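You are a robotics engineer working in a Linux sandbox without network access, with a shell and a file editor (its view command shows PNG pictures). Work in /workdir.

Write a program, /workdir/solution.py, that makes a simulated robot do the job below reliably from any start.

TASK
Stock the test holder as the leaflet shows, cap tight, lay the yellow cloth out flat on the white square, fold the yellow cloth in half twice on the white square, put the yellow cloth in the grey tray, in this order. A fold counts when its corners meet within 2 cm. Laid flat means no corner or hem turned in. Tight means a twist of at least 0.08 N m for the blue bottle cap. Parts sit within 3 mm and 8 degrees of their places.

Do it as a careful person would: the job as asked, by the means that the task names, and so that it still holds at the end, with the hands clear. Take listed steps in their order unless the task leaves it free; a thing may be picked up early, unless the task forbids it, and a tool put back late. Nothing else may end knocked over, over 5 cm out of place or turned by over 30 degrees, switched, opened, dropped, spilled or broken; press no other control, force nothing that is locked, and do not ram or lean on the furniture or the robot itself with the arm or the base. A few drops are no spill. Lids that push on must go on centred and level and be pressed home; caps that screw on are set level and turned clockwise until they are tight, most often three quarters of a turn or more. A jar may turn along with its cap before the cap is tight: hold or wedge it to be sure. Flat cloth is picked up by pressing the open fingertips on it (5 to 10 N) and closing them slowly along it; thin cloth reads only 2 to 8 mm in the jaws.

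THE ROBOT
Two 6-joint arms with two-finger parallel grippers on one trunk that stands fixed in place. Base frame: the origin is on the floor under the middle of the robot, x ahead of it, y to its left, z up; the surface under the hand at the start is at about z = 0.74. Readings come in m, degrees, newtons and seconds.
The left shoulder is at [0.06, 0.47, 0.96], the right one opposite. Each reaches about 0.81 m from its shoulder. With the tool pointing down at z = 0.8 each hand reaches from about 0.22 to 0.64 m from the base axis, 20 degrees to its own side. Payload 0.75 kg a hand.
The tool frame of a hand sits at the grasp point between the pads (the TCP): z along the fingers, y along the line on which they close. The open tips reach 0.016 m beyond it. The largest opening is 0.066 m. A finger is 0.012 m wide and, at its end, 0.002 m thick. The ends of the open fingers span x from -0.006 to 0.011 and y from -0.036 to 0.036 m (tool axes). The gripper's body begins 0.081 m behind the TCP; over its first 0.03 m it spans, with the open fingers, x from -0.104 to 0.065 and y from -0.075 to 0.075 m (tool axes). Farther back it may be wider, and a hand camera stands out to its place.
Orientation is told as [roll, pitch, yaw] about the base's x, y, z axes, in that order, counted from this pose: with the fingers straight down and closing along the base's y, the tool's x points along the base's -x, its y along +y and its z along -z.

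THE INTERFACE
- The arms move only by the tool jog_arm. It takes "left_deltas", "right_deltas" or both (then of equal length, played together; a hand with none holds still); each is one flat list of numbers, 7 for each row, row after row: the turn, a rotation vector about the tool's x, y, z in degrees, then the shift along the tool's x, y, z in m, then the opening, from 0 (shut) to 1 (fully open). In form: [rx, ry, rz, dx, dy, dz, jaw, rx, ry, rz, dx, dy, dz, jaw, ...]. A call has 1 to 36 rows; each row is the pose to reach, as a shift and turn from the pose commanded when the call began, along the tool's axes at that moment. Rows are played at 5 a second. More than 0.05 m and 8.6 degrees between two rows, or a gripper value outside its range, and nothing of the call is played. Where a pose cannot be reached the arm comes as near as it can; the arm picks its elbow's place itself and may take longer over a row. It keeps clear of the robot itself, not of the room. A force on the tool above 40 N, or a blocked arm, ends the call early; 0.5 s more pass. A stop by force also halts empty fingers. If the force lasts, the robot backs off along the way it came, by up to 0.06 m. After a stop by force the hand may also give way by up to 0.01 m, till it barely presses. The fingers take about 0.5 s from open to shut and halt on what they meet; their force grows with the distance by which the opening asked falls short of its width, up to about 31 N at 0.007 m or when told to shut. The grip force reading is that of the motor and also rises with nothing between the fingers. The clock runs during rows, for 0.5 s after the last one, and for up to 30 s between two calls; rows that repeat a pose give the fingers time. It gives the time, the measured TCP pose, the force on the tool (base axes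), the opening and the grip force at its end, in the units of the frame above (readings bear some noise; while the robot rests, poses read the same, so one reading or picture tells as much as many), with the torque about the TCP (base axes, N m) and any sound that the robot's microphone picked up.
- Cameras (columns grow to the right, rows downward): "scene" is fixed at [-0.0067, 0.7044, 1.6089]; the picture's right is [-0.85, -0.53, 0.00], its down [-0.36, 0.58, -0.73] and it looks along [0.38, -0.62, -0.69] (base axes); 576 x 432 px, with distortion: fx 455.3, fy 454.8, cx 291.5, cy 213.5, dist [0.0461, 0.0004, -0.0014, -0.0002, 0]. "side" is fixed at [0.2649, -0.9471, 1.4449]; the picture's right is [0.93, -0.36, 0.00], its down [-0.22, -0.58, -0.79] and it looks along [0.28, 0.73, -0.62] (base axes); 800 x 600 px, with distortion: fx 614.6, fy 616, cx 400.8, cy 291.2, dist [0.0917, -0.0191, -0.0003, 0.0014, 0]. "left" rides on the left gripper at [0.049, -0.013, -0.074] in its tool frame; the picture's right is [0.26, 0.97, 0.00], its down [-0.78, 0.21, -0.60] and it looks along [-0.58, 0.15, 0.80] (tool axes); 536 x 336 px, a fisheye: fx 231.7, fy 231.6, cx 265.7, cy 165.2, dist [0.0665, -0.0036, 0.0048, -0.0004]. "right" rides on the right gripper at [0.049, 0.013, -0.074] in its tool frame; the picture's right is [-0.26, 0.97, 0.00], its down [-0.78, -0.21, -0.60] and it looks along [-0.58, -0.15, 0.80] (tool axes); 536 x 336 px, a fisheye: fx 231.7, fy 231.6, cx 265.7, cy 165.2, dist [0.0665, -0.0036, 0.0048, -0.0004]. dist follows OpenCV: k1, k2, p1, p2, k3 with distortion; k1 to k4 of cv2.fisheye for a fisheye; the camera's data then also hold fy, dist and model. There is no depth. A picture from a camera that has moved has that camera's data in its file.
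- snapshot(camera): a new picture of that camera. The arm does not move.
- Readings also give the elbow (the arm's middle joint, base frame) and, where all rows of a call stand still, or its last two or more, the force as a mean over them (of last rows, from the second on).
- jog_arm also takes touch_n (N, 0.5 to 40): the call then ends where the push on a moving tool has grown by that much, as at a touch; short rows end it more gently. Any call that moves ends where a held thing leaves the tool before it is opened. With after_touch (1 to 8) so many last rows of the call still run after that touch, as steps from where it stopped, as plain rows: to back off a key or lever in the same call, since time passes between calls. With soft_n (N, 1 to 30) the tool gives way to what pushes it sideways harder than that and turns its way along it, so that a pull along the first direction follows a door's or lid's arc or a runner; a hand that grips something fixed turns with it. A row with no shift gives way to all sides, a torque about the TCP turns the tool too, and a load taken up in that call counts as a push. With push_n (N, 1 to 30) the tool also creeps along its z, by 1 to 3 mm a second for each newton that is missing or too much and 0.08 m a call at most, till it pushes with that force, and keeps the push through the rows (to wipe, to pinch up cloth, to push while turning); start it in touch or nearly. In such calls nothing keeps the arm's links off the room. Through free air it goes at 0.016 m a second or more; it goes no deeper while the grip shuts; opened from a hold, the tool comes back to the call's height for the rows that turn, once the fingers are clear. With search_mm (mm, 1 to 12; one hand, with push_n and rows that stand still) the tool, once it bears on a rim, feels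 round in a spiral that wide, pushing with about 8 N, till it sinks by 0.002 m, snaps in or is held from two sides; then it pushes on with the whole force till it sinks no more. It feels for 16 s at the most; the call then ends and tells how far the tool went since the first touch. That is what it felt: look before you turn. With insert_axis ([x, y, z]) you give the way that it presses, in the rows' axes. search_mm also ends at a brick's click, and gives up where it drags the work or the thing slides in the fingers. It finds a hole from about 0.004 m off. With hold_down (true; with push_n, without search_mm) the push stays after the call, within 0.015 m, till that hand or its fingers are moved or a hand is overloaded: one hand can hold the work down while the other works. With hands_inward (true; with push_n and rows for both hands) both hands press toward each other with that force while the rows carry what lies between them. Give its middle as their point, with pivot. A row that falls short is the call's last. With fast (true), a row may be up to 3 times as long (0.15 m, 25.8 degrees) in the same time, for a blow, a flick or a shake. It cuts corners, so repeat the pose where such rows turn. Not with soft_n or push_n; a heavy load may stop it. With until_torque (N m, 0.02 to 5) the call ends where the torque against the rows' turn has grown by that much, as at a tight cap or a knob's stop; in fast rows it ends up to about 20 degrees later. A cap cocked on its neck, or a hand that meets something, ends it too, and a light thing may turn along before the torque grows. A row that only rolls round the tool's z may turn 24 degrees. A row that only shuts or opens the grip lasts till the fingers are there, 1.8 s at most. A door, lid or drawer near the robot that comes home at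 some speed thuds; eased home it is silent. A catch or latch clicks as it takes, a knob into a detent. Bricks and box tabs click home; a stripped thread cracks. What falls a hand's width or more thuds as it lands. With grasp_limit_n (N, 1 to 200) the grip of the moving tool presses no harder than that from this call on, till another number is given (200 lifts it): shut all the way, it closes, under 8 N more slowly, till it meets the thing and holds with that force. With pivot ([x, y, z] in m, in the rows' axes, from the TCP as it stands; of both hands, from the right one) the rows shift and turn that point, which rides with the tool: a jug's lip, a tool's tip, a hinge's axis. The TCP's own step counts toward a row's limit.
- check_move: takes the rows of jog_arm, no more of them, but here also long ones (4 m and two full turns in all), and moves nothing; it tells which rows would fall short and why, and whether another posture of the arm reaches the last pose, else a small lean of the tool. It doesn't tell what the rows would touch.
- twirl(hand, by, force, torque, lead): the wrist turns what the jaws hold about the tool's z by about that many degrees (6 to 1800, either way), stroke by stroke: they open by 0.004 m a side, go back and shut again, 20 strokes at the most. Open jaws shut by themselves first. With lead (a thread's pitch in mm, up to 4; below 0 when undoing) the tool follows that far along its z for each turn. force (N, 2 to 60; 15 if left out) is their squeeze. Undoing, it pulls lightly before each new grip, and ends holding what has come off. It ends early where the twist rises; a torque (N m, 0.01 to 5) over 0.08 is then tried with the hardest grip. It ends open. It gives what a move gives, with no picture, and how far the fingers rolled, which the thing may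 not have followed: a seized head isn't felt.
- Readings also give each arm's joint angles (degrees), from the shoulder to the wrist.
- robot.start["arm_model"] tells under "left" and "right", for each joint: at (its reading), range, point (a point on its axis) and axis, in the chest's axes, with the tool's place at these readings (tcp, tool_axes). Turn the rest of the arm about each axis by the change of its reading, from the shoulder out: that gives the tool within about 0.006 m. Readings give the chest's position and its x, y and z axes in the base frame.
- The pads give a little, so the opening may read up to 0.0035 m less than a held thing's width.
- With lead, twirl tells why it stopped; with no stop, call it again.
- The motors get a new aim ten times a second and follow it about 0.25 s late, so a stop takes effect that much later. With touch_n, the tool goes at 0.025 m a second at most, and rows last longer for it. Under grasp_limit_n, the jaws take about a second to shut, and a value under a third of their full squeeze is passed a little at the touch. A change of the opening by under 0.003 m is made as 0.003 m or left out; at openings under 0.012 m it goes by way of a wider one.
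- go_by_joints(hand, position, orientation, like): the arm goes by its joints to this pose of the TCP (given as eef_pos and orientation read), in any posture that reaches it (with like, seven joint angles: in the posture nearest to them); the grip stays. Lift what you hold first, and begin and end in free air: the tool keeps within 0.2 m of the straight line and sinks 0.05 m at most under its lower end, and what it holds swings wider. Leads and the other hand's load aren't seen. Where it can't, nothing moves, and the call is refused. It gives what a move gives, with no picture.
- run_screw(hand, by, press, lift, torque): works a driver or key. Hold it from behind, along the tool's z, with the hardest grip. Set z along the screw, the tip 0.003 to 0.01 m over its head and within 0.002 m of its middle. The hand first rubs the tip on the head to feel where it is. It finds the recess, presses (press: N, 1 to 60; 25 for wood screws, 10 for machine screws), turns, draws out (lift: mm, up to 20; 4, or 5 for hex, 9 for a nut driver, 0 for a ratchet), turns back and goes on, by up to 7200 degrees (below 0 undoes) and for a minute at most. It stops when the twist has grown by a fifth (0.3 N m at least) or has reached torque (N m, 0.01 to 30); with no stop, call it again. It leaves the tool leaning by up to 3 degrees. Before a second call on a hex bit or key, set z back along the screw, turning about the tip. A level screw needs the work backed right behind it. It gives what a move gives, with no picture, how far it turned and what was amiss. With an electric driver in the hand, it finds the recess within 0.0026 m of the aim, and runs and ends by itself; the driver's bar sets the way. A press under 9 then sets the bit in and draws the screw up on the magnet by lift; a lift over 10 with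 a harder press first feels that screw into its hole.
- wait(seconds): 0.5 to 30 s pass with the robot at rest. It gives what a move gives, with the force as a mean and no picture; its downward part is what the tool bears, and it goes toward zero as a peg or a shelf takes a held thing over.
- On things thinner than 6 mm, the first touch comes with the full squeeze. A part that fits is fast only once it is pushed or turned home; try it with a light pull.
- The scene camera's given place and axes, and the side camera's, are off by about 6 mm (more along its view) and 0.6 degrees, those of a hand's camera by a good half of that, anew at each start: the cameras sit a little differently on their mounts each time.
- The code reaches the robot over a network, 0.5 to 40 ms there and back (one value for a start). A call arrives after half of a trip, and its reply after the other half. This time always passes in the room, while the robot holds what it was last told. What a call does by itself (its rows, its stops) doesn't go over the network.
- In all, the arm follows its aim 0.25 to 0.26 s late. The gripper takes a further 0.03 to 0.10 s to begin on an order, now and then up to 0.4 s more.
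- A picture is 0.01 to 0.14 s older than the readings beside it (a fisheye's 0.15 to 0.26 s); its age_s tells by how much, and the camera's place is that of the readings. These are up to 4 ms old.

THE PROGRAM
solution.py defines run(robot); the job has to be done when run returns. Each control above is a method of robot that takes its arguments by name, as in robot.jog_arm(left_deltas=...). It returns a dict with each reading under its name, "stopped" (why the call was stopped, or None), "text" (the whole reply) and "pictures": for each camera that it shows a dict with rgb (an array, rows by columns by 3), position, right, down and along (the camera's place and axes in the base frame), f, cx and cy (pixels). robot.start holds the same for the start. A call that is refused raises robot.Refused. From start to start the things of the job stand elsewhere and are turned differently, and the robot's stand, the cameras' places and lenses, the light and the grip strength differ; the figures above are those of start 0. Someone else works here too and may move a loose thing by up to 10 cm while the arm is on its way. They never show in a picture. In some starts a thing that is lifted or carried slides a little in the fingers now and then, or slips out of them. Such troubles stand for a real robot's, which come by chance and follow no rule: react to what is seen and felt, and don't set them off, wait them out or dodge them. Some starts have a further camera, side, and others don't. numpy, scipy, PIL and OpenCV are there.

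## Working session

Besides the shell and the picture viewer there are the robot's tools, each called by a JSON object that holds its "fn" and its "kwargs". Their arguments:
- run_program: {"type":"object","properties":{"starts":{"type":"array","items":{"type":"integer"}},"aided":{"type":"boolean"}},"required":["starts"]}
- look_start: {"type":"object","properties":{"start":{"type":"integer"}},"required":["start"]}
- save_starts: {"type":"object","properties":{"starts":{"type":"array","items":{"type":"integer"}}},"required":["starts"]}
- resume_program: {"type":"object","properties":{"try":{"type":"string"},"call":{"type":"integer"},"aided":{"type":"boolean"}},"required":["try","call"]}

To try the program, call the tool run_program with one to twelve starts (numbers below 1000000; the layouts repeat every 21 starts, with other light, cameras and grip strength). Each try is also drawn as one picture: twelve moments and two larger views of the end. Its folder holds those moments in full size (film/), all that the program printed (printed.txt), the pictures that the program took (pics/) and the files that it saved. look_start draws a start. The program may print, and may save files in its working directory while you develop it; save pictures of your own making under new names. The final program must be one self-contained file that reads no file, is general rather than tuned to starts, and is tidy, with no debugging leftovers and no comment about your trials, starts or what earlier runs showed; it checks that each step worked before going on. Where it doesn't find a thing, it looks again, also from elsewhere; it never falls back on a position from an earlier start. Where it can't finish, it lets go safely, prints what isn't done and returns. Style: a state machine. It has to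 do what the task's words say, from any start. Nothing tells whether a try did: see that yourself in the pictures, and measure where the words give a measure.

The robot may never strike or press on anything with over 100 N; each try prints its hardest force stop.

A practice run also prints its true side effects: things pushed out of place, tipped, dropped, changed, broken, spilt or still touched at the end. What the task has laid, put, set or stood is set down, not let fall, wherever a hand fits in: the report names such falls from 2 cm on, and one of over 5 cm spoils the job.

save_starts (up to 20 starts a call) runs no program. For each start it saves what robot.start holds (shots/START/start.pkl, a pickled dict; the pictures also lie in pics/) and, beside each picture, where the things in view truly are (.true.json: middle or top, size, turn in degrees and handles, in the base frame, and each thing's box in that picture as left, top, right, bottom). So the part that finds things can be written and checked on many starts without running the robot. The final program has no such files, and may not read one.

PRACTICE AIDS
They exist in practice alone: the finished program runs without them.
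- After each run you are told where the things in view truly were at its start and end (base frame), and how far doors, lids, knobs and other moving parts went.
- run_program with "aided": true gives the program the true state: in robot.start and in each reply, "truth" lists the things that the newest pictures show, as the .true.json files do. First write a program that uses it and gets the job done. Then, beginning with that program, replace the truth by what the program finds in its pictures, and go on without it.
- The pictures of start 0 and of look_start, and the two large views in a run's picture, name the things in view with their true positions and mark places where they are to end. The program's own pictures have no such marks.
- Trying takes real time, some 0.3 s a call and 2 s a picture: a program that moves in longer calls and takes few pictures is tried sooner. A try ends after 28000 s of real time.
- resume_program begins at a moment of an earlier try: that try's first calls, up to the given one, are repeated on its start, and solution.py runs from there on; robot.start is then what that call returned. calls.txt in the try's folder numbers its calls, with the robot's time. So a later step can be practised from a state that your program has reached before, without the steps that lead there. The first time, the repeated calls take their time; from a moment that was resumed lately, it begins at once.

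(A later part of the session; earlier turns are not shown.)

```bash
cd /workdir; sed -n 278,536p src/i_cloth.py
```

```text
        while not play({arm: push * (1 + int(max(arm.opening for arm in poses) / 0.004)) for arm, push in pushes.items()}, 0.0):
            for arm in poses:
                arm.check_stop()
                arm.jaw = arm.opening / arm.MAX_OPENING
        heights = {arm: self.tip(arm)[2] - abs(R[2, 0]) * self.TIP_WIDTH / 2 - self.place.bench for arm, (_, R) in poses.items()}
        self.shift(poses, UP * 0.012, step=0.006, rest=2)
        for arm, height in heights.items():
            if arm.opening < self.SINGLE:
                arm.touches.append(np.clip(height - 0.002, -0.012, 0.004))
        note("took", opening, [(arm.hand[0], arm.opening) for arm in poses])

    def take(self, pinches, retry):
        self.hover({pinch.arm: pinch.pose for pinch in pinches}, self.OPENING)
        self.grasp(pinches, retry)

    def grasp(self, pinches, retry):
        """Pinch the cloth up with each hand; one that comes up empty may try again with a wider span."""
        poses = {pinch.arm: pinch.pose for pinch in pinches}
        self.nip(poses, self.OPENING)
        for pinch in pinches if retry else ():
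            arm, (p, R) = pinch.arm, pinch.pose
            if arm.opening < self.THINNEST and arm.joints_for(p + pinch.inward * 0.01, R) is not None:
                arm.move([(p + UP * 0.03, R)])
                arm.grip(self.OPENING + 0.012)
                self.nip({arm: (p + pinch.inward * 0.01, R)}, self.OPENING + 0.012)
        if min(arm.opening for arm in poses) < self.THINNEST:
            self.open_out(poses)
            raise Moved("the fingers did not get hold of the cloth")

    def open_out(self, poses):
        """Open the fingertips lightly pressed down, which flattens what they pinched."""
        self.shift(poses, UP * -0.006, step=0.005)
        self.shift(poses, UP * -0.006, rest=6, opening=self.OPENING + 0.003)
        self.lead({arm: [(p + UP * height, R) for height in (0.015, 0.06)] for arm, (p, R) in poses.items()}, step=0.02)

    def stretch(self):
        """Draw the hands apart until the cloth between them is taut. Gives their distance."""
        left, right = arms = self.place.arms
        poses, span = [arm.pose for arm in arms], self.tip(left) - self.tip(right)
        for more in np.arange(0.016, 0.33 - norm(span), 0.016):
            self.lead({arm: [(p + unit(span) * more * share, R)] for arm, (p, R), share in zip(arms, poses, (0.5, -0.5))})
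            short = norm(span) + more - norm(self.tip(left) - self.tip(right))
            if short > 0.011 or min(left.opening, right.opening) < self.THINNEST:
                break
        note("stretch", round(norm(span), 3), round(norm(self.tip(left) - self.tip(right)), 3), left.opening, right.opening)
        return norm(self.tip(left) - self.tip(right))

    def look(self, centre, z=0.003):
        """The cloth's outline, seen from both sides if it can be."""
        place, views, stands = self.place, [], {}
        for arm in place.arms:
            side = np.sign(arm.chain.shoulder[1])
            way = np.array([centre[0] - 0.08, centre[1] + 0.19 * side, 0.0]) - at_height(arm.chain.shoulder, 0.0)
            if norm(way) < 0.66:
                stands[arm] = at_height(arm.chain.shoulder + unit(way) * np.clip(norm(way), 0.28, 0.52), place.bench + 0.28)
            else:
                place.park(arm)
        for lean in (8, 32):
            self.approach({arm: (p, tool_axes(heading_of(centre - p[:2]) - 12 * np.sign(arm.chain.shoulder[1]), lean))
                           for arm, p in stands.items()}, Arm.MAX_OPENING)
            views += [place.look(arm) for arm in stands]
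        note(views=views)
        return Outline(views, place.bench + z)

    def find(self, spots, z):
        """The cloth's whole outline, looked for at one place after another."""
        for spot in spots:
            with contextlib.suppress(Moved):
                outline = self.look(spot, z)
                return outline if outline.whole else self.look(outline.centre, z)
        raise Moved("the cloth is not to be seen")


class Course:
    """A way to take the cloth with one hand or two, carry it, and lay it down so that it trails behind them.

    A station is the point between the hands, its height, and the share of the turn that they have made.
    """

    def __init__(self, hands, pinches, turn):
        self.hands, self.pinches, self.turn = hands, pinches, turn
        self.here = np.mean([pinch.spot for pinch in pinches], 0)
        self.width = 2 * norm(pinches[0].spot - self.here)
        self.cost = sum(pinch.cost for pinch in pinches) + abs(turn) / 100

    def is_level(self, pinch, height, share):
        return height < 0.035

    def ways(self, stations, width):
        """Each hand's poses at some stations, and the cost of the worst of them."""
        hands, ways, worst = self.hands, {pinch.arm: [] for pinch in self.pinches}, 0.0
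        for (xy, height, share), pinch in itertools.product(stations, self.pinches):
            aside = about("z", self.turn * share) @ at_height(unit(pinch.spot - self.here), 0.0) * width / 2
            cost, pose = hands.pose(pinch.arm, hands.point(xy, height) + aside, pinch.heading + self.turn * share,
                                    self.is_level(pinch, height, share), pinch.least_lean)
            if pose is None:
                return None, np.inf
            ways[pinch.arm].append(pose)
            worst = max(worst, cost)
        return ways, worst

    def works(self, ways, starts):
        """Whether the hands can go through their poses, clear of things and of each other."""
        if not ways or min(self.hands.place.clearance(way, self.hands.OPENING, cloth=False).min() for way in ways.values()) < 0.002:
            return False
        counts = np.max([arm.rows_needed(way, 0.05, starts[arm]) for arm, way in ways.items()], axis=0)
        paths = [arm.path_through(way, counts, starts[arm]) for arm, way in ways.items()]
        if any(path is None for path in paths):
            return False
        return len(ways) == 1 or min(Arm.gap_to(*ways, *pair) for pair in zip(*paths)) > 0.01

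    def rate(self, stations, width=None):
        """Add the cost of going through some stations; it is endless where that cannot be done."""
        ways, cost = self.ways([(self.here, 0.001, 0.0)] + stations, width or self.width) if self.cost < np.inf else (None, 0)
        self.cost += cost if self.works(ways, {pinch.arm: pinch.pose for pinch in self.pinches}) else np.inf

    def follow(self, stations, width, step, rest=0):
        self.hands.lead(self.ways(stations, width)[0], step=step, rest=rest)
        note(*["slipped"] * int(min(pinch.arm.opening for pinch in self.pinches) < self.hands.THINNEST))

    def poses_at(self, station, width):
        return {arm: way[0] for arm, way in self.ways([station], width)[0].items()}

    @staticmethod
    def best(courses, what, most=4):
        """The cheapest of the first few courses that can be run."""
        usable = list(itertools.islice((course for course in courses if course.cost < np.inf), most))
        if not usable:
            raise NoWay(f"the hands find no way to {what}")
        return min(usable, key=lambda course: course.cost)


class Draw(Course):
    """Draws the cloth by its edge along a heading to a point. The strip beyond the fingers hangs down, so they
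    stay above it and land with a step back: then it is not turned under."""

    BACK_STEP = 0.025

    def landing(self, edge, heading):
        self.way = flat(heading)
        self.touch = edge - self.way * self.hands.OPENING / 2
        return [(self.touch + self.way * self.BACK_STEP, 0.03, 1.0), (self.touch, 0.003, 1.0)]

    def let_go(self, width):
        self.hands.open_out(self.poses_at((self.touch, 0.0, 1.0), width))


class Tow(Draw):
    """Draws the cloth over the bench by one tip, which also pulls it out to its length."""

    def __init__(self, hands, pinch, end):
        heading = heading_of(end - pinch.spot)
        super().__init__(hands, [pinch], np.clip(wrap(heading + 180 - heading_of(pinch.inward)), -45, 45))
        self.middle = end - flat(heading) * 0.14
        landing = self.landing(end, heading)
        run = self.touch - self.here
        self.stations = [(self.here, 0.04, 0.0), (self.here + 0.45 * run, np.clip(norm(run) / 2, 0.04, 0.1), 0.5)] + landing
        self.rate(self.stations)

    @classmethod
    def plan(cls, hands, outline, goal, tried):
        way, options = unit(goal - outline.centre), []
        for arm, tip in itertools.product(hands.place.arms, outline.tips):
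            end = goal + way * 0.15
            end = end - flat(arm.heading_to(end)) * max(arm.distance_to(end) - 0.66, 0)
            gain = min((tip.point - outline.centre) @ way, 0.1) + 0.5 * (end - goal) @ way
            cost = 0.3 * tip.oddness - gain / 0.02 + 2 * sum(norm(tip.point - xy) < 0.04 for xy in tried)
            if arm.distance_to(tip.point) < 0.74 and (end - tip.point) @ way > 0.06:
                options += [(cost + pinch.cost, pinch, end) for pinch in hands.pinches(arm, outline, tip.point, heading_of(tip.inward) + 90)[:4]]
        return cls.best((cls(hands, pinch, end) for _, pinch, end in sorted(options, key=lambda option: option[0])), "get at the cloth", 1)

    def run(self):
        self.hands.take(self.pinches, retry=True)
        self.follow(self.stations, 0.0, 0.03)
        self.let_go(0.0)


class Lay(Draw):
    """Lifts the cloth by two tips, stretches it between the hands, and lays it down toward the robot or away from it."""

    HEIGHT, ACROSS = 0.27, 0

    def __init__(self, hands, outline, pinches, home):
        span = pinches[0].spot - pinches[1].spot
        super().__init__(hands, pinches, wrap(90 - heading_of(span)))
        self.away = (outline.centre - self.here) @ flat(-self.turn) < 0
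        heading, self.middle = (0, home) if self.away else (180, np.array([hands.place.square.origin[0] - 0.055, home[1]]))
        aloft = home - [0.02, 0.0]
        self.rise = [(self.here, 0.05, 0.0), (0.7 * self.here + 0.3 * aloft, 0.16, 0.3), (aloft, self.HEIGHT - 0.02, 1.0)]
        landing = self.landing(self.middle + flat(heading) * CLOTH_SIDE / 2, heading)
        for run in (0.26, 0.24, 0.23, 0.22, 0.21):
            start = self.touch - self.way * run
            start[0] = np.clip(start[0], 0.26, 0.61)
            self.fall = [(start, self.HEIGHT, 1.0), (start + self.way * 0.015, 0.205, 1.0)] + landing
            if self.ways(self.fall, max(self.width, 0.2))[0]:
                break
        self.rate(self.rise + self.fall, max(self.width, 0.2))

    @classmethod
    def plan(cls, hands, outline, tips, home):
        options = []
        for ends in (tips, tips[::-1]):
            along = heading_of(ends[0].point - ends[1].point)
            if abs(wrap(90 - along)) < 125:
                options += itertools.product(*(hands.pinches(arm, outline, tip.point, along + cls.ACROSS)[:5] for arm, tip in zip(hands.place.arms, ends)))
        options = [pair for pair in sorted(options, key=lambda pair: pair[0].cost + pair[1].cost)
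                   if Arm.gap_to(*hands.place.arms, *(pinch.arm.joints_for(*pinch.pose) for pinch in pair)) > 0.028]
        return cls.best((cls(hands, outline, pair, home) for pair in options[:10]), "lay the cloth down", 1)

    def run(self):
        hands = self.hands
        hands.take(self.pinches, retry=True)
        self.follow(self.rise, self.width, 0.035)
        width = hands.stretch() + 0.002
        if not self.works(self.ways(self.fall, width)[0], {arm: arm.pose for arm in hands.place.arms}):
            width = max(self.width, 0.2)
        self.follow(self.fall[:-1], width, 0.028)
        self.follow(self.fall[-1:], width, 0.01)
        self.let_go(width)


class Lift(Course):
    """Lifts the heaped cloth clear of everything and sets it down elsewhere."""

    def __init__(self, hands, pinch, middle):
        super().__init__(hands, [pinch], 0.0)
        self.middle, arm = middle, pinch.arm
        over = [xy - flat(arm.heading_to(xy)) * max(arm.distance_to(xy) - 0.6, 0) for xy in (self.here, middle)]
        self.stations = [(self.here, 0.1, 0.0), (over[0], 0.3, 0.0), (over[1], 0.3, 0.0), (middle, 0.04, 0.0)]
        self.rate(self.stations)

    @classmethod
    def plan(cls, hands, outline, middle):
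        pinches = [pinch for arm in hands.place.arms for pinch in hands.pinches(arm, outline, outline.centre, arm.heading_to(outline.centre))]
        return cls.best((cls(hands, pinch, middle) for pinch in sorted(pinches, key=lambda pinch: pinch.cost)), "lift the cloth", 1)

    def run(self):
        self.hands.take(self.pinches, retry=False)
        self.follow(self.stations, 0.0, 0.03)
        self.hands.lead(self.ways([(self.middle, 0.1, 0.0)], 0.0)[0], step=0.012, opening=Arm.MAX_OPENING)


class Slide(Course):
    """Presses the shut fingertips on the cloth and draws it along, or only its upper half if it is folded."""

    INSIDE, PUSH, DRAG, TRAIL = 0.02, 3.5, 3.0, 0.22
    HALF_DIAGONAL = CLOTH_SIDE / np.sqrt(2)

    def __init__(self, hands, pinches, end, turn=0.0, middle=None):
        super().__init__(hands, pinches, turn)
        self.end, self.middle = end, middle
        self.rate([(end, 0.0, 1.0), (end, 0.06, 1.0)])

    @classmethod
    def between(cls, hands, spot, end, *outcome):
        arm = min(hands.place.arms, key=lambda arm: max(arm.distance_to(spot), arm.distance_to(end)))
        for heading in arm.heading_to((spot + end) / 2) + np.array([0, 30, -30]):
            yield cls(hands, [Pinch(hands, arm, spot, heading, spot - end)], end, *outcome)
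```

```bash
cd /workdir; grep -n "^class " /tmp/src_053/i_cloth.py; awk '/^class (Overlap|Straddle|EdgePinch|Flip|Stroke)/{p=1} /^class (Hands|Course|Draw|Tow|Lay|Lift|Slide|Spreading|Fold|Stow|Pinch)[(:]/{p=0} p' /tmp/src_053/i_cloth.py; ls exp; ls runs | awk -F_ '{print $1}' | uniq -c | tr '\n' ' '
```

```text
13:class Tip:
20:class Outline:
125:class Overlap:
151:class Pinch:
161:class Straddle:
196:class EdgePinch(Straddle):
214:class Stroke(Straddle):
244:class Hands:
406:class Course:
462:class Draw(Course):
481:class Tow(Draw):
511:class Lay(Draw):
555:class Lift(Course):
576:class Slide(Course):
657:class Spreading:
715:class Fold(Course):
751:class Flip(Course):
786:class Stow(Course):
class Overlap:
    """Where the once folded cloth lay when it was folded again, which tells how far its upper half misses the lower."""

    BACK, ROUNDING = 0.04, 0.005

    def __init__(self, before):
        self.along = along = before.axis_near(-90)
        middle = before.midway(before.centre, along + 90)
        self.length = before.reach(middle, along) + before.reach(middle, along + 180)
        self.end = middle + flat(along) * before.reach(middle, along)
        self.point = self.end - flat(along) * self.BACK + flat(along + 90) * 0.03
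        self.edges = self.reaches(before)
        self.edges[2] = self.length / 2 - self.ROUNDING - self.edges[0]

    def reaches(self, outline):
        return np.array([outline.reach(self.point, self.along + turn) for turn in (0, 90, 180, 270)])

    def miss(self, after):
        """A half that lies too far shows beyond the old edge; one that lies short leaves the fold half as far behind."""
        ahead, left, back, right = self.reaches(after) - self.edges
        note("edges", np.array([ahead, left, back, right]) * 1e3)
        return flat(self.along) * (ahead if ahead > 0.004 else min(-2 * back, 0.0)) + flat(self.along + 90) * (max(left, 0) - max(right, 0))


# ---------------------------------------------------------------- handling the cloth

class Straddle:
    """One fingertip presses on a spot of the folded cloth, while the other, lower by a drop, moves toward it or away."""

    MOST_TILT = 14.0

    def __init__(self, hands, arm, spot, inward, side, drop, span):
        self.hands, self.arm, self.spot, self.inward, self.drop, self.span = hands, arm, spot, toward(inward), drop, span
        self.heading, self.sense, self.middle = inward + side, -np.sign(side), hands.point(spot, abs(drop) / 2)
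        self.cost, self.shut = hands.pose(arm, self.middle, self.heading, True, self.tilt_at(0.0))
        self.pose = self.shut and self.pose_at(span)
        if self.pose and (arm.joints_for(*self.pose, margin=1.0) is None
                          or hands.place.clearance([self.pose], span, cloth=False)[0] < 0.004):
            self.cost, self.pose = np.inf, None

    def tilt_at(self, opening):
        return self.sense * np.clip(np.degrees(np.arctan2(self.drop, opening + 0.002)), -self.MOST_TILT, self.MOST_TILT)

    def pose_at(self, opening):
        (p, R), T = self.shut, rotation(toward(self.heading) * np.radians(self.tilt_at(opening) - self.tilt_at(0.0)))
        return self.middle + T @ (p - self.middle) - self.inward * opening / 2, T @ R

    def push_at(self, opening, force):
        return self.arm.command_to_push(self.arm.joints_for(*self.pose_at(opening), margin=-9.0), force)

    def scrape_to(self, goal, force):
        """Open or shut the fingers slowly, pushing with a force."""
        arm = self.arm
        while True:
            openings = np.r_[np.linspace(arm.opening, goal, 2 + int(abs(goal - arm.opening) / 0.004))[1:], goal]
            if play({arm: [self.push_at(opening, force) for opening in openings]}, goal):
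                return
            arm.check_stop()
            arm.jaw = arm.opening / arm.MAX_OPENING


class EdgePinch(Straddle):
    """Takes all layers at an edge: the outer fingertip scrapes over the bench and pushes them up into a ridge."""

    OUTSIDE, INSIDE, PUSH, DRAG = 0.005, 0.04, 6.5, 2.5

    def __init__(self, hands, arm, edge, inward, side, drop):
        super().__init__(hands, arm, edge + flat(inward) * self.INSIDE, inward, side, drop, self.OUTSIDE + self.INSIDE)

    def take(self):
        hands, arm = self.hands, self.arm
        hands.hover({arm: self.pose}, self.span)
        hands.shift({arm: self.pose}, UP * 0.004, step=0.015)
        play({arm: [self.push_at(self.span, -UP * self.PUSH)]})
        self.scrape_to(0.0, self.inward * self.DRAG - UP * self.PUSH)
        arm.grip(0.0, rows=2)
        note("shut", (hands.tip(arm) - at_height(self.spot, hands.place.bench)) * 1e3, arm.opening, arm.squeeze)


class Stroke(Straddle):
    """Smooths a pinched edge out: one fingertip holds the layers down, and the other brushes over them to the edge."""

    START, RISE, PUSH = 0.004, 0.007, 4.0

    @classmethod
    def plan(cls, hands, edge, heading):
        strokes = [cls(hands, arm, edge - flat(heading + change) * Arm.MAX_OPENING, heading + change + 180, side, -cls.RISE, Arm.MAX_OPENING)
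                   for change in (0, 10, -10, 20, -20) for arm in hands.place.arms for side in (90, -90)]
        for stroke in strokes:
            stroke.cost += angle_between(stroke.inward, -toward(heading)) / 10 + 2 * norm(stroke.arm.pose[0] - stroke.middle)
        return Course.best((stroke for stroke in strokes if stroke.pose and stroke.arm.path_through(stroke.way_in(), start=stroke.pose)),
                           "smooth the cloth", 20)

    def way_in(self):
        p, R = self.pose_at(self.START)
        return [(p + self.inward * back + UP * height, R) for back, height in ((0.03, 0.06), (0.03, 0.018), (0.0, 0.011), (0.0, 0.0))]

    def run(self):
        hands, arm, way = self.hands, self.arm, self.way_in()
        hands.place.park(hands.place.other(arm))
        hands.approach({arm: way[0]}, self.START)
        hands.lead({arm: way[1:]}, step=0.012)
        play({arm: [self.push_at(self.START, -UP * self.PUSH)]})
        note("pressed", (hands.tip(arm) - hands.point(self.spot)) * 1e3)
        self.scrape_to(self.span, -UP * self.PUSH)
        note("stroked", (hands.tip(arm) - hands.point(self.spot) + self.inward * self.span / 2) * 1e3)
        hands.shift({arm: self.pose}, UP * 0.055 + self.inward * 0.01, step=0.02)


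class Flip(Course):
    """Takes one end of the once folded cloth and lays it over on the other."""

    DROP, OFF_MIDDLE, SHORT = 0.0014, 0.012, 0.0

    def __init__(self, hands, pinch, edge, length):
        super().__init__(hands, [pinch], 0.0)
        end = length - pinch.INSIDE - self.SHORT

        def stations(*rows):
            return [(edge + pinch.inward[:2] * run, height, 0.0, tilt * pinch.sense) for run, height, tilt in rows]

        self.over = stations((pinch.INSIDE, 0.012, 12), (pinch.INSIDE + 0.03, 0.05, 12), (length / 2, 0.068, 10))
        self.down = stations((end - 0.035, 0.048, 4), (end - 0.008, 0.022, 4), (end, 0.014, 4))
        self.leave = stations((end - 0.015, 0.02, 4), (end - 0.005, 0.07, 4))
        self.rate(self.over + self.down + self.leave)

    @classmethod
    def plan(cls, hands, outline):
        along = outline.axis_near(-90)
        middle = outline.midway(outline.centre, along + 90) + flat(along + 90) * cls.OFF_MIDDLE
        back, ahead = outline.reach(middle, along + 180), outline.reach(middle, along)
        edge = middle - flat(along) * back
        pinches = [EdgePinch(hands, arm, edge, along, side, cls.DROP) for arm in hands.place.arms for side in (90, -90)]
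        return cls.best((cls(hands, pinch, edge, back + ahead) for pinch in pinches), "fold the cloth again", 2)

    def run(self):
        hands, pinch = self.hands, self.pinches[0]
        pinch.take()
        self.follow(self.over, 0.0, 0.015)
        self.follow(self.down, 0.0, 0.012)
        hands.lead(self.ways(self.leave[:1], 0.0)[0], step=0.006, opening=0.06)
        hands.lead(self.ways(self.leave[1:], 0.0)[0], step=0.02)


c1.py
c10.py
c2.py
c3.py
c4.py
c5.py
c6.py
c7.py
c8.py
c9.py
c9a.py
cl0.py
dbg.py
e1.py
e2.py
e3.py
e4.py
e5.py
e6.py
old_cloth.txt
par.txt
rec.py
ses.py
stop.txt
w0.py
w1.py
w2.py
x1.py
x2.py
y0.py
y1.py
      1 003       2 004       1 005       6 006       3 007       2 008       2 009       3 010       1 011       3 012       1 013       1 014       1 015       1 016       1 017       1 018       1 019      12 020       4 021       4 022       6 023       1 024       6 025       1 026       6 027       1 028       1 029       1 030       1 031       1 032       1 033       1 034       1 035       1 036       1 037       1 038       1 039       1 040       1 041       1 042       1 043       1 044      12 045      12 046      12 048       1 049       1 050       1 051       1 052       1 053       1 054       1 055       1 056       1 057       1 058 
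```

```bash
cd /workdir; for r in runs/0{29,30,31,32,33,34,35,36,37,38,39,40,41,42,43,44}_* ; do echo "== $r"; grep -n -i -E "shut|corners|max|open" $r/out.txt 2>/dev/null | cut -c1-190 | head -8; done 2>&1 | head -150
```

```text
== runs/029_start9
== runs/030_start9
== runs/031_start9
== runs/032_start9
== runs/033_start9
2:{'off': 0.015, 'a': 0.005, 'b': 0.03, 'd': 0.0021, 'tilt3': 4, 'push': 3, 'side': 4, 'travel': 1.0, 'end': -0.004, 'low': 0.008, 'drift': 0.006, 'open': 0.024, 'sweep': 0.035, 'sweep_h': 0
9:    open 15 (0.27, 0.765, [[428, 2, 765], [451, -34, 741], [449, -36, 741], [438, -28, 759]])
== runs/034_start9
2:PAR Flip.OPENING=0.024
== runs/035_start9
2:PAR Flip.OPENING=0.024
5:     shut [ 0.511 -6.888  2.779] 0.0017 16.1
7:    open 14 (0.27, 0.769, [[445, -1, 743], [451, -34, 741], [449, -34, 742], [440, -27, 768]])
12:     shut [-5.096  0.747  2.725] 0.0065 20.6
== runs/036_start9
2:PAR Flip.OPENING=0.04;steps='f'
5:     shut [-0.563 -4.453  2.601] 0.0044 5.3
7:    open 14 (0.27, 0.773, [[445, 8, 744], [451, -34, 741], [445, -41, 741], [435, -25, 772]])
== runs/037_start9
5:     shut [ 2.482 -4.661  3.221] 0.0075 5.6
7:    open 14 (0.35, 0.771, [[480, 150, 741], [451, -34, 741], [444, -45, 741], [446, -20, 759]])
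== runs/038_start9
2:PAR EdgePinch.SHUT=0.0005;Flip.SWEEP_HEIGHT=0.003;steps='f'
5:     shut [-0.51  -6.767  2.906] 0.0037 23.7
7:    open 14 (0.27, 0.786, [[444, -8, 752], [451, -34, 741], [446, -37, 741], [438, -27, 770]])
== runs/039_start9
4:    down tip [12, 0, 1] open 0.036 bottom [3, 7, 1] top [8, 8, 1] tilt 3.2
5:    close0 tip [23, -1, 1] open 0.0221 bottom [14, 6, 0] top [14, 10, 1] tilt 5.1
6:    close1 tip [32, 1, 1] open 0.0116 bottom [29, 7, 0] top [28, 11, 0] tilt 9.0
7:    close2 tip [32, 3, 3] open 0.0061 bottom [32, 9, 0] top [31, 12, 2] tilt 14.2
8:    up tip [34, 0, 64] open 0.002 bottom [36, 5, 59] top [33, 11, 72] tilt 14.4
9:    free tip [32, 5, 84] open 0.0401 bottom [12, 11, 2] top [9, 16, 3] tilt 14.2
11:    down tip [13, 0, 0] open 0.0337 bottom [0, 11, 1] top [1, 9, 6] tilt 2.1
12:    close0 tip [18, -1, 0] open 0.0218 bottom [7, 10, 0] top [8, 9, 7] tilt 3.3
== runs/040_start9
4:    down tip [17, -1, 1] open 0.0503 bottom [3, 7, 1] top [8, 6, 2] tilt 1.4
5:    close0 tip [25, -1, 1] open 0.0333 bottom [10, 7, 1] top [10, 5, 2] tilt 2.1
6:    close1 tip [35, 0, 1] open 0.0143 bottom [31, 7, 1] top [30, 5, 4] tilt 4.2
7:    close2 tip [39, 0, 1] open 0.0044 bottom [39, 8, 2] top [38, 6, 4] tilt 13.5
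8:    up tip [39, -1, 61] open 0.0027 bottom [39, 7, 61] top [38, 4, 64] tilt 13.5
9:    free tip [37, 2, 83] open 0.0398 bottom [14, 9, 1] top [12, 8, 3] tilt 13.4
11:    down tip [18, -1, 0] open 0.051 bottom [8, 12, 1] top [10, 12, 2] tilt 1.9
12:    close0 tip [23, -1, 0] open 0.0354 bottom [8, 13, 1] top [5, 12, 2] tilt 2.6
== runs/041_start9
5:     shut [-1.055  8.151  2.455] 0.0034 33.0
7:    open 15 (0.27, 0.766, [[446, -9, 766], [451, -34, 741], [449, -35, 741], [446, -14, 766]])
12:     shut [-12.19    5.216   2.679] 0.0031 15.3
== runs/042_start9
5:     shut [-1.818  5.731  2.862] 0.0095 31.6
7:    open 15 (0.27, 0.763, [[449, -14, 763], [451, -34, 741], [450, -34, 742], [445, -20, 762]])
12:     shut [-11.237   4.035   3.   ] 0.0027 12.7
== runs/043_start9
5:     shut [-0.713  5.985  2.242] 0.0031 33.2
7:    open 15 (0.27, 0.762, [[446, -22, 760], [451, -34, 741], [449, -35, 741], [446, -26, 762]])
16:     shut [-3.948 -1.365  2.788] 0.0071 20.5
== runs/044_start9
2:PAR EdgePinch.SHUT=0.002;Flip.LOW=0.025;Flip.OPENING=0.044;Flip.DRIFT=0.012;Flip.SWEEP_HEIGHT=0.02;Flip.SHORT=0.006;Stow.THICKNESS=0.0012
5:     shut [-0.827  5.414  2.523] 0.0041 11.3
7:    open 15 (0.27, 0.76, [[448, -27, 757], [451, -34, 741], [450, -34, 742], [448, -32, 760]])
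12:     shut [-4.416  1.029  2.845] 0.0051 18.1
```

```bash
cd /workdir; grep -n -A4 -E "^ *shut" runs/04{5,6,8}_*/out.txt | cut -c1-230 | head -120
```

```text
runs/045_start11/out.txt:105:      shut [-0.332  6.99   1.558] 0.0037 33.0
runs/045_start11/out.txt-106-502 819.0 CLOTH 2 0.27  [387, 118] -1 [135, 129, 129] [133, 131, 134] gaps [4, 8, 5, 5] sq 142 tray 521 
runs/045_start11/out.txt-107-    true open 0.27 top 17 d3 [4, 7, 7, 10, 13, 16] dxy [2, 2, 3, 6, 8, 9] z [14, 1, 4, 11]
runs/045_start11/out.txt-108-      tray [-0.498  0.026  0.671]
runs/045_start11/out.txt-109-   Stow 1.4 [('r', [362, 119], 89)] turn 93 way 
--
runs/045_start11/out.txt:111:      shut [-5.554 -0.14   3.534] 0.0073 7.0
runs/045_start11/out.txt-112-537 875.8 CLOTH 2 0.26  [378, -333] -10 [137, 133, 128] [127, 128, 132] gaps [10, 8, 10, 9] sq 603 tray 96 
runs/045_start11/out.txt-113-    true open 0.26 top 23 d3 [4, 8, 11, 11, 11, 15] dxy [2, 6, 7, 8, 9, 15] z [16, 14, 20, 23]
runs/045_start11/out.txt-114-stow: the holder, the square or the tray is not to be seen
runs/045_start11/out.txt-115-FAULT 631 []
--
runs/045_start13/out.txt:140:      shut [-0.276  6.784  0.307] 0.0043 7.2
runs/045_start13/out.txt-141-735 1115.0 CLOTH 2 0.26  [388, 19] -3 [132, 126, 125] [131, 132, 135] gaps [10, 8, 7, 5] sq 143 tray 540 
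runs/045_start13/out.txt-142-    true open 0.26 top 47 d3 [7, 12, 17, 21, 28, 29] dxy [7, 12, 17, 20, 28, 28] z [3, 6, 3, 1]
runs/045_start13/out.txt-143-STOPPED
runs/045_start13/out.txt-144-KeyboardInterrupt
--
runs/045_start16/out.txt:119:      shut [3.739 2.264 1.385] 0.0022 9.9
runs/045_start16/out.txt-120-581 883.6 CLOTH 2 0.27  [392, 69] 0 [131, 129, 128] [137, 133, 131] gaps [4, 12, 10, 4] sq 138 tray 516 
runs/045_start16/out.txt-121-    true open 0.28 top 24 d3 [16, 22, 28, 32, 33, 42] dxy [16, 21, 25, 26, 29, 36] z [9, 23, 1, 1]
runs/045_start16/out.txt-122-      tray [-0.371 -0.123  0.837]
runs/045_start16/out.txt-123-   Stow 1.5 [('r', [366, 69], -90)] turn 94 way 
--
runs/045_start16/out.txt:125:      shut [-6.804  1.482  2.113] 0.0076 27.1
runs/045_start16/out.txt-126-610 930.9 CLOTH None 0.34  [359, -338] 17 [129, 128, 92] [158, 177, 186] gaps [6, 43, 36, 23] sq 596 tray 143 
runs/045_start16/out.txt-127-    true open 0.35 top 34 d3 [20, 20, 82, 83, 103, 103] dxy [17, 20, 82, 82, 102, 102] z [5, 16, 1, 1]
runs/045_start16/out.txt-128-   Tow 2.1 [('r', [390, -294], -43)] turn 45 way [0.06  0.998]
runs/045_start16/out.txt-129-      took 0.046 [('r', 0.0046)]
--
runs/045_start20/out.txt:98:      shut [0.075 7.039 0.847] 0.0029 19.7
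runs/045_start20/out.txt-99-485 734.2 CLOTH 2 0.28  [390, 26] 0 [135, 135, 131] [133, 133, 134] gaps [4, 8, 6, 6] sq 137 tray 506 
runs/045_start20/out.txt-100-    true open 0.28 top 35 d3 [5, 6, 8, 22, 24, 27] dxy [5, 5, 7, 14, 15, 17] z [4, 21, 1, 1]
runs/045_start20/out.txt-101-      tray [-0.668 -0.71  -0.468]
runs/045_start20/out.txt-102-   Stow 1.4 [('r', [363, 25], -90)] turn 94 way 
--
runs/045_start20/out.txt:104:      shut [-1.676  1.063  4.373] 0.0061 23.4
runs/045_start20/out.txt-105-514 782.1 CLOTH None 0.27  [363, -410] -6 [136, 132, 130] [135, 122, 142] gaps [11, 12, 19, 2] sq 583 tray 90 
runs/045_start20/out.txt-106-    true open 0.26 top 33 d3 [2, 4, 6, 30, 31, 32] dxy [1, 3, 4, 26, 26, 27] z [9, 23, 5, 6]
runs/045_start20/out.txt-107-   Tow 1.3 [('r', [396, -374], -30)] turn 31 way [0.018 1.   ]
runs/045_start20/out.txt-108-      took 0.046 [('r', 0.0022)]
--
runs/046_start23/out.txt:116:     shut 505 tip [-222, -1, 1] 3.6 top 28 corners [-229, 28, 8] [1, 41, 2] [-6, 40, 12] [-240, 25, 15] max 242
runs/046_start23/out.txt-117-     over 508 tip [-129, -1, 69] 2.8 top 93 corners [-134, 25, 72] [1, 41, 2] [-8, 43, 12] [-149, 18, 82] max 172
runs/046_start23/out.txt-118-     landed 511 tip [-41, -3, 16] 2.8 top 45 corners [-48, 19, 26] [1, 41, 1] [1, 38, 12] [-57, 16, 35] max 72
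runs/046_start23/out.txt-119-     opened 514 tip [-63, 0, 21] 60.2 top 40 corners [-22, 25, 27] [1, 41, 1] [0, 37, 12] [-24, 35, 37] max 44
runs/046_start23/out.txt-120-     released 518 tip [-47, -1, 71] 60.2 top 23 corners [-8, 25, 20] [1, 41, 1] [2, 36, 10] [6, 34, 22] max 26
--
runs/046_start34/out.txt:82:     shut 430 tip [-221, -1, 2] 5.7 top 19 corners [-10, 45, 12] [-249, 38, 12] [-249, 37, 1] [1, 47, 1] max 250
runs/046_start34/out.txt-83-     over 433 tip [-128, -1, 70] 4.0 top 89 corners [-9, 45, 12] [-160, 28, 75] [-159, 30, 69] [1, 47, 1] max 179
runs/046_start34/out.txt-84-     landed 436 tip [-43, 1, 11] 4.2 top 29 corners [-9, 44, 12] [-70, 32, 19] [-70, 37, 11] [1, 47, 1] max 75
runs/046_start34/out.txt-85-     opened 439 tip [-35, 0, 10] 30.0 top 24 corners [-11, 43, 15] [-11, 48, 22] [-17, 49, 24] [1, 47, 1] max 29
runs/046_start34/out.txt-86-     released 444 tip [12, 1, 74] 30.0 top 16 corners [-8, 43, 12] [-6, 48, 14] [-11, 50, 14] [1, 47, 1] max 18
--
runs/046_start38/out.txt:51:     shut 265 tip [-225, -3, -1] 3.8 top 21 corners [-223, 54, 1] [3, 59, 1] [-1, 60, 2] [-244, 46, 1] max 247
runs/046_start38/out.txt-52-     over 268 tip [-129, -1, 68] 2.7 top 90 corners [-137, 47, 79] [3, 59, 1] [-1, 60, 1] [-147, 43, 71] max 166
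runs/046_start38/out.txt-53-     landed 271 tip [-43, 0, 10] 2.7 top 31 corners [-42, 46, 28] [3, 59, 1] [2, 59, 2] [-59, 45, 20] max 66
runs/046_start38/out.txt-54-     opened 274 tip [-36, 0, 8] 29.6 top 34 corners [-34, 53, 23] [3, 59, 1] [2, 59, 2] [-13, 59, 20] max 43
runs/046_start38/out.txt-55-     released 279 tip [13, -1, 71] 29.6 top 22 corners [-31, 56, 21] [3, 59, 1] [2, 59, 2] [-10, 61, 17] max 40
--
runs/046_start39/out.txt:116:     shut 520 tip [-227, -2, 0] 13.3 top 34 corners [-252, 37, 10] [-3, 46, 1] [-2, 46, 2] [-254, 38, 11] max 252
runs/046_start39/out.txt-117-     over 523 tip [-130, -2, 69] 12.9 top 89 corners [-252, 44, 4] [-3, 46, 1] [-2, 46, 1] [-147, 46, 64] max 250
runs/046_start39/out.txt-118-     landed 526 tip [-43, -1, 7] 13.0 top 37 corners [-172, 72, 1] [-3, 46, 1] [-1, 45, 1] [-66, 39, 29] max 173
runs/046_start39/out.txt-119-     opened 529 tip [-34, -1, 6] 30.0 top 35 corners [-172, 72, 1] [-3, 46, 1] [-1, 45, 1] [-17, 46, 14] max 173
runs/046_start39/out.txt-120-     released 534 tip [15, -1, 72] 30.0 top 30 corners [-148, 59, 1] [-2, 46, 1] [5, 41, 1] [17, 45, 6] max 166
--
runs/046_start41/out.txt:56:     shut 307 tip [-227, -1, 2] 10.2 top 42 corners [-231, 28, 42] [-236, 23, 29] [6, 44, 2] [-2, 46, 2] max 244
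runs/046_start41/out.txt-57-     over 310 tip [-132, 0, 67] 2.4 top 104 corners [-141, 17, 104] [-141, 12, 94] [6, 44, 2] [-2, 46, 2] max 181
runs/046_start41/out.txt-58-     landed 313 tip [-43, 2, 10] 2.4 top 51 corners [-47, 16, 51] [-52, 11, 37] [6, 44, 2] [-1, 46, 1] max 77
runs/046_start41/out.txt-59-     opened 316 tip [-35, -2, 7] 30.4 top 26 corners [0, 40, 23] [-14, 28, 18] [6, 44, 2] [-1, 46, 2] max 30
runs/046_start41/out.txt-60-     released 321 tip [13, 0, 73] 30.4 top 20 corners [5, 45, 2] [-6, 36, 14] [6, 44, 1] [-1, 46, 1] max 19
--
runs/046_start42/out.txt:77:     shut 395 tip [-221, -3, 3] 3.8 top 40 corners [-220, 44, 40] [-237, 40, 0] [5, 52, 2] [-1, 53, 1] max 242
runs/046_start42/out.txt-78-     over 398 tip [-129, -1, 71] 2.7 top 104 corners [-145, 41, 104] [-148, 36, 63] [5, 52, 2] [-1, 53, 2] max 182
runs/046_start42/out.txt-79-     landed 401 tip [-39, -2, 23] 2.7 top 70 corners [-44, 24, 70] [-58, 34, 29] [5, 52, 2] [0, 53, 2] max 88
runs/046_start42/out.txt-80-     opened 404 tip [-63, 1, 24] 59.9 top 25 corners [2, 54, 6] [-30, 53, 25] [5, 52, 2] [0, 53, 2] max 42
runs/046_start42/out.txt-81-     released 408 tip [-47, -2, 75] 59.9 top 25 corners [2, 54, 6] [-30, 53, 25] [5, 52, 2] [0, 53, 2] max 42
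--
runs/046_start59/out.txt:60:     shut 309 tip [-225, -3, -1] 5.1 top 27 corners [-222, 45, 10] [3, 56, 1] [1, 56, 2] [-230, 44, 11] max 234
runs/046_start59/out.txt-61-     over 312 tip [-130, -2, 67] 3.0 top 103 corners [-128, 38, 65] [3, 56, 1] [2, 56, 2] [-134, 41, 89] max 164
runs/046_start59/out.txt-62-     landed 315 tip [-41, 1, 16] 2.9 top 53 corners [-41, 41, 17] [3, 56, 1] [4, 54, 2] [-40, 45, 39] max 58
runs/046_start59/out.txt-63-     opened 318 tip [-62, 1, 20] 59.7 top 28 corners [-33, 49, 7] [3, 56, 1] [4, 55, 2] [-20, 58, 19] max 38
runs/046_start59/out.txt-64-     released 322 tip [-47, 0, 70] 59.7 top 24 corners [-14, 46, 23] [3, 57, 1] [4, 55, 4] [-4, 48, 24] max 30
--
runs/046_start62/out.txt:94:     shut 480 tip [-226, 1, 1] 3.0 top 31 corners [-238, 36, 13] [1, 45, 1] [-4, 50, 4] [-244, 39, 14] max 245
runs/046_start62/out.txt-95-     over 483 tip [-131, -1, 69] 2.1 top 94 corners [-140, 34, 80] [1, 45, 1] [-5, 51, 4] [-152, 31, 82] max 174
runs/046_start62/out.txt-96-     landed 486 tip [-43, 0, 9] 2.1 top 37 corners [-50, 35, 24] [1, 45, 1] [1, 48, 4] [-61, 34, 25] max 67
runs/046_start62/out.txt-97-     opened 489 tip [-35, -1, 9] 30.0 top 35 corners [-48, 38, 30] [1, 45, 1] [1, 48, 4] [-52, 45, 31] max 61
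runs/046_start62/out.txt-98-     released 494 tip [13, 0, 73] 30.0 top 21 corners [32, 44, 11] [1, 45, 1] [1, 48, 1] [36, 52, 13] max 38
--
runs/048_start38/out.txt:41:      shut [-2.663  6.864  1.292] 0.0112 19.7
runs/048_start38/out.txt-42-     released 248 top 35 corners [-166, 87, 1] [1, 69, 1] [-1, 71, 3] [-7, 57, 14] max 168
runs/048_start38/out.txt-43-      pressed [-0.272 -0.556  3.843]
runs/048_start38/out.txt-44-      stroked [-0.433  2.873  5.564]
runs/048_start38/out.txt-45-     stroke l-90 254 top 25 corners [-157, 83, 1] [1, 69, 1] [-1, 71, 3] [-6, 56, 14] max 159
--
runs/048_start47/out.txt:52:      shut [-1.362  8.287  3.046] 0.0106 30.6
runs/048_start47/out.txt-53-     released 312 top 17 corners [-19, 65, 13] [-2, 59, 1] [-5, 58, 4] [-10, 64, 12] max 22
runs/048_start47/out.txt-54-      pressed [ 1.415 -3.055  5.36 ]
runs/048_start47/out.txt-55-      stroked [1.336 1.383 7.401]
runs/048_start47/out.txt-56-     stroke l-90 318 top 18 corners [-20, 64, 11] [-2, 59, 1] [-5, 58, 4] [-10, 64, 11] max 21
--
runs/048_start47/out.txt:72:      shut [-7.247  1.386  2.91 ] 0.0038 9.8
runs/048_start47/out.txt-73-stow: the fingers did not get all the layers
runs/048_start47/out.txt-74-FAULT 373 []
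runs/048_start47/out.txt-75-386 598.3 CLOTH None 0.24  [395, 13] 0 [123, 123, 131] [113, 129, 133] gaps [27, 9, 6, 4] sq 139 tray 546 
runs/048_start47/out.txt-76-    true open 0.24 top 31 d3 [2, 4, 9, 10, 10, 11] dxy [1, 2, 3, 4, 6, 6] z [10, 1, 2, 11]
--
runs/048_start59/out.txt:37:      shut [-2.055  4.487  0.292] 0.0029 33.4
runs/048_start59/out.txt-38-     released 217 top 27 corners [2, 59, 13] [-23, 45, 27] [3, 66, 1] [-3, 62, 2] max 42
runs/048_start59/out.txt-39-      pressed [-0.98  -1.107  3.211]
runs/048_start59/out.txt-40-      stroked [-0.224  5.901  5.523]
runs/048_start59/out.txt-41-     stroke l-92 223 top 17 corners [3, 61, 4] [-18, 46, 16] [3, 66, 1] [-2, 63, 2] max 33
--
runs/048_start59/out.txt:50:      shut [-5.572  0.311  4.162] 0.0101 28.1
runs/048_start59/out.txt-51-     rise 259 top 69 corners [-409, 102, 2] [-426, 95, 13] [-407, 105, 1] [-411, 103, 2] max 25
runs/048_start59/out.txt-52-     carried 261 top 81 corners [-311, 89, 1] [-307, 82, 6] [-415, 92, 1] [-384, 72, 1] max 109
runs/048_start59/out.txt-53-     left 265 top 37 corners [-56, 68, 5] [-52, 68, 12] [-154, 33, 1] [-126, 30, 16] max 108
runs/048_start59/out.txt-54-271 412.9 CLOTH None 0.37  [342, -399] 21 [131, 127, 51] [180, 217, 167] gaps [6, 43, 64, 20] sq 636 tray 169 
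--
```

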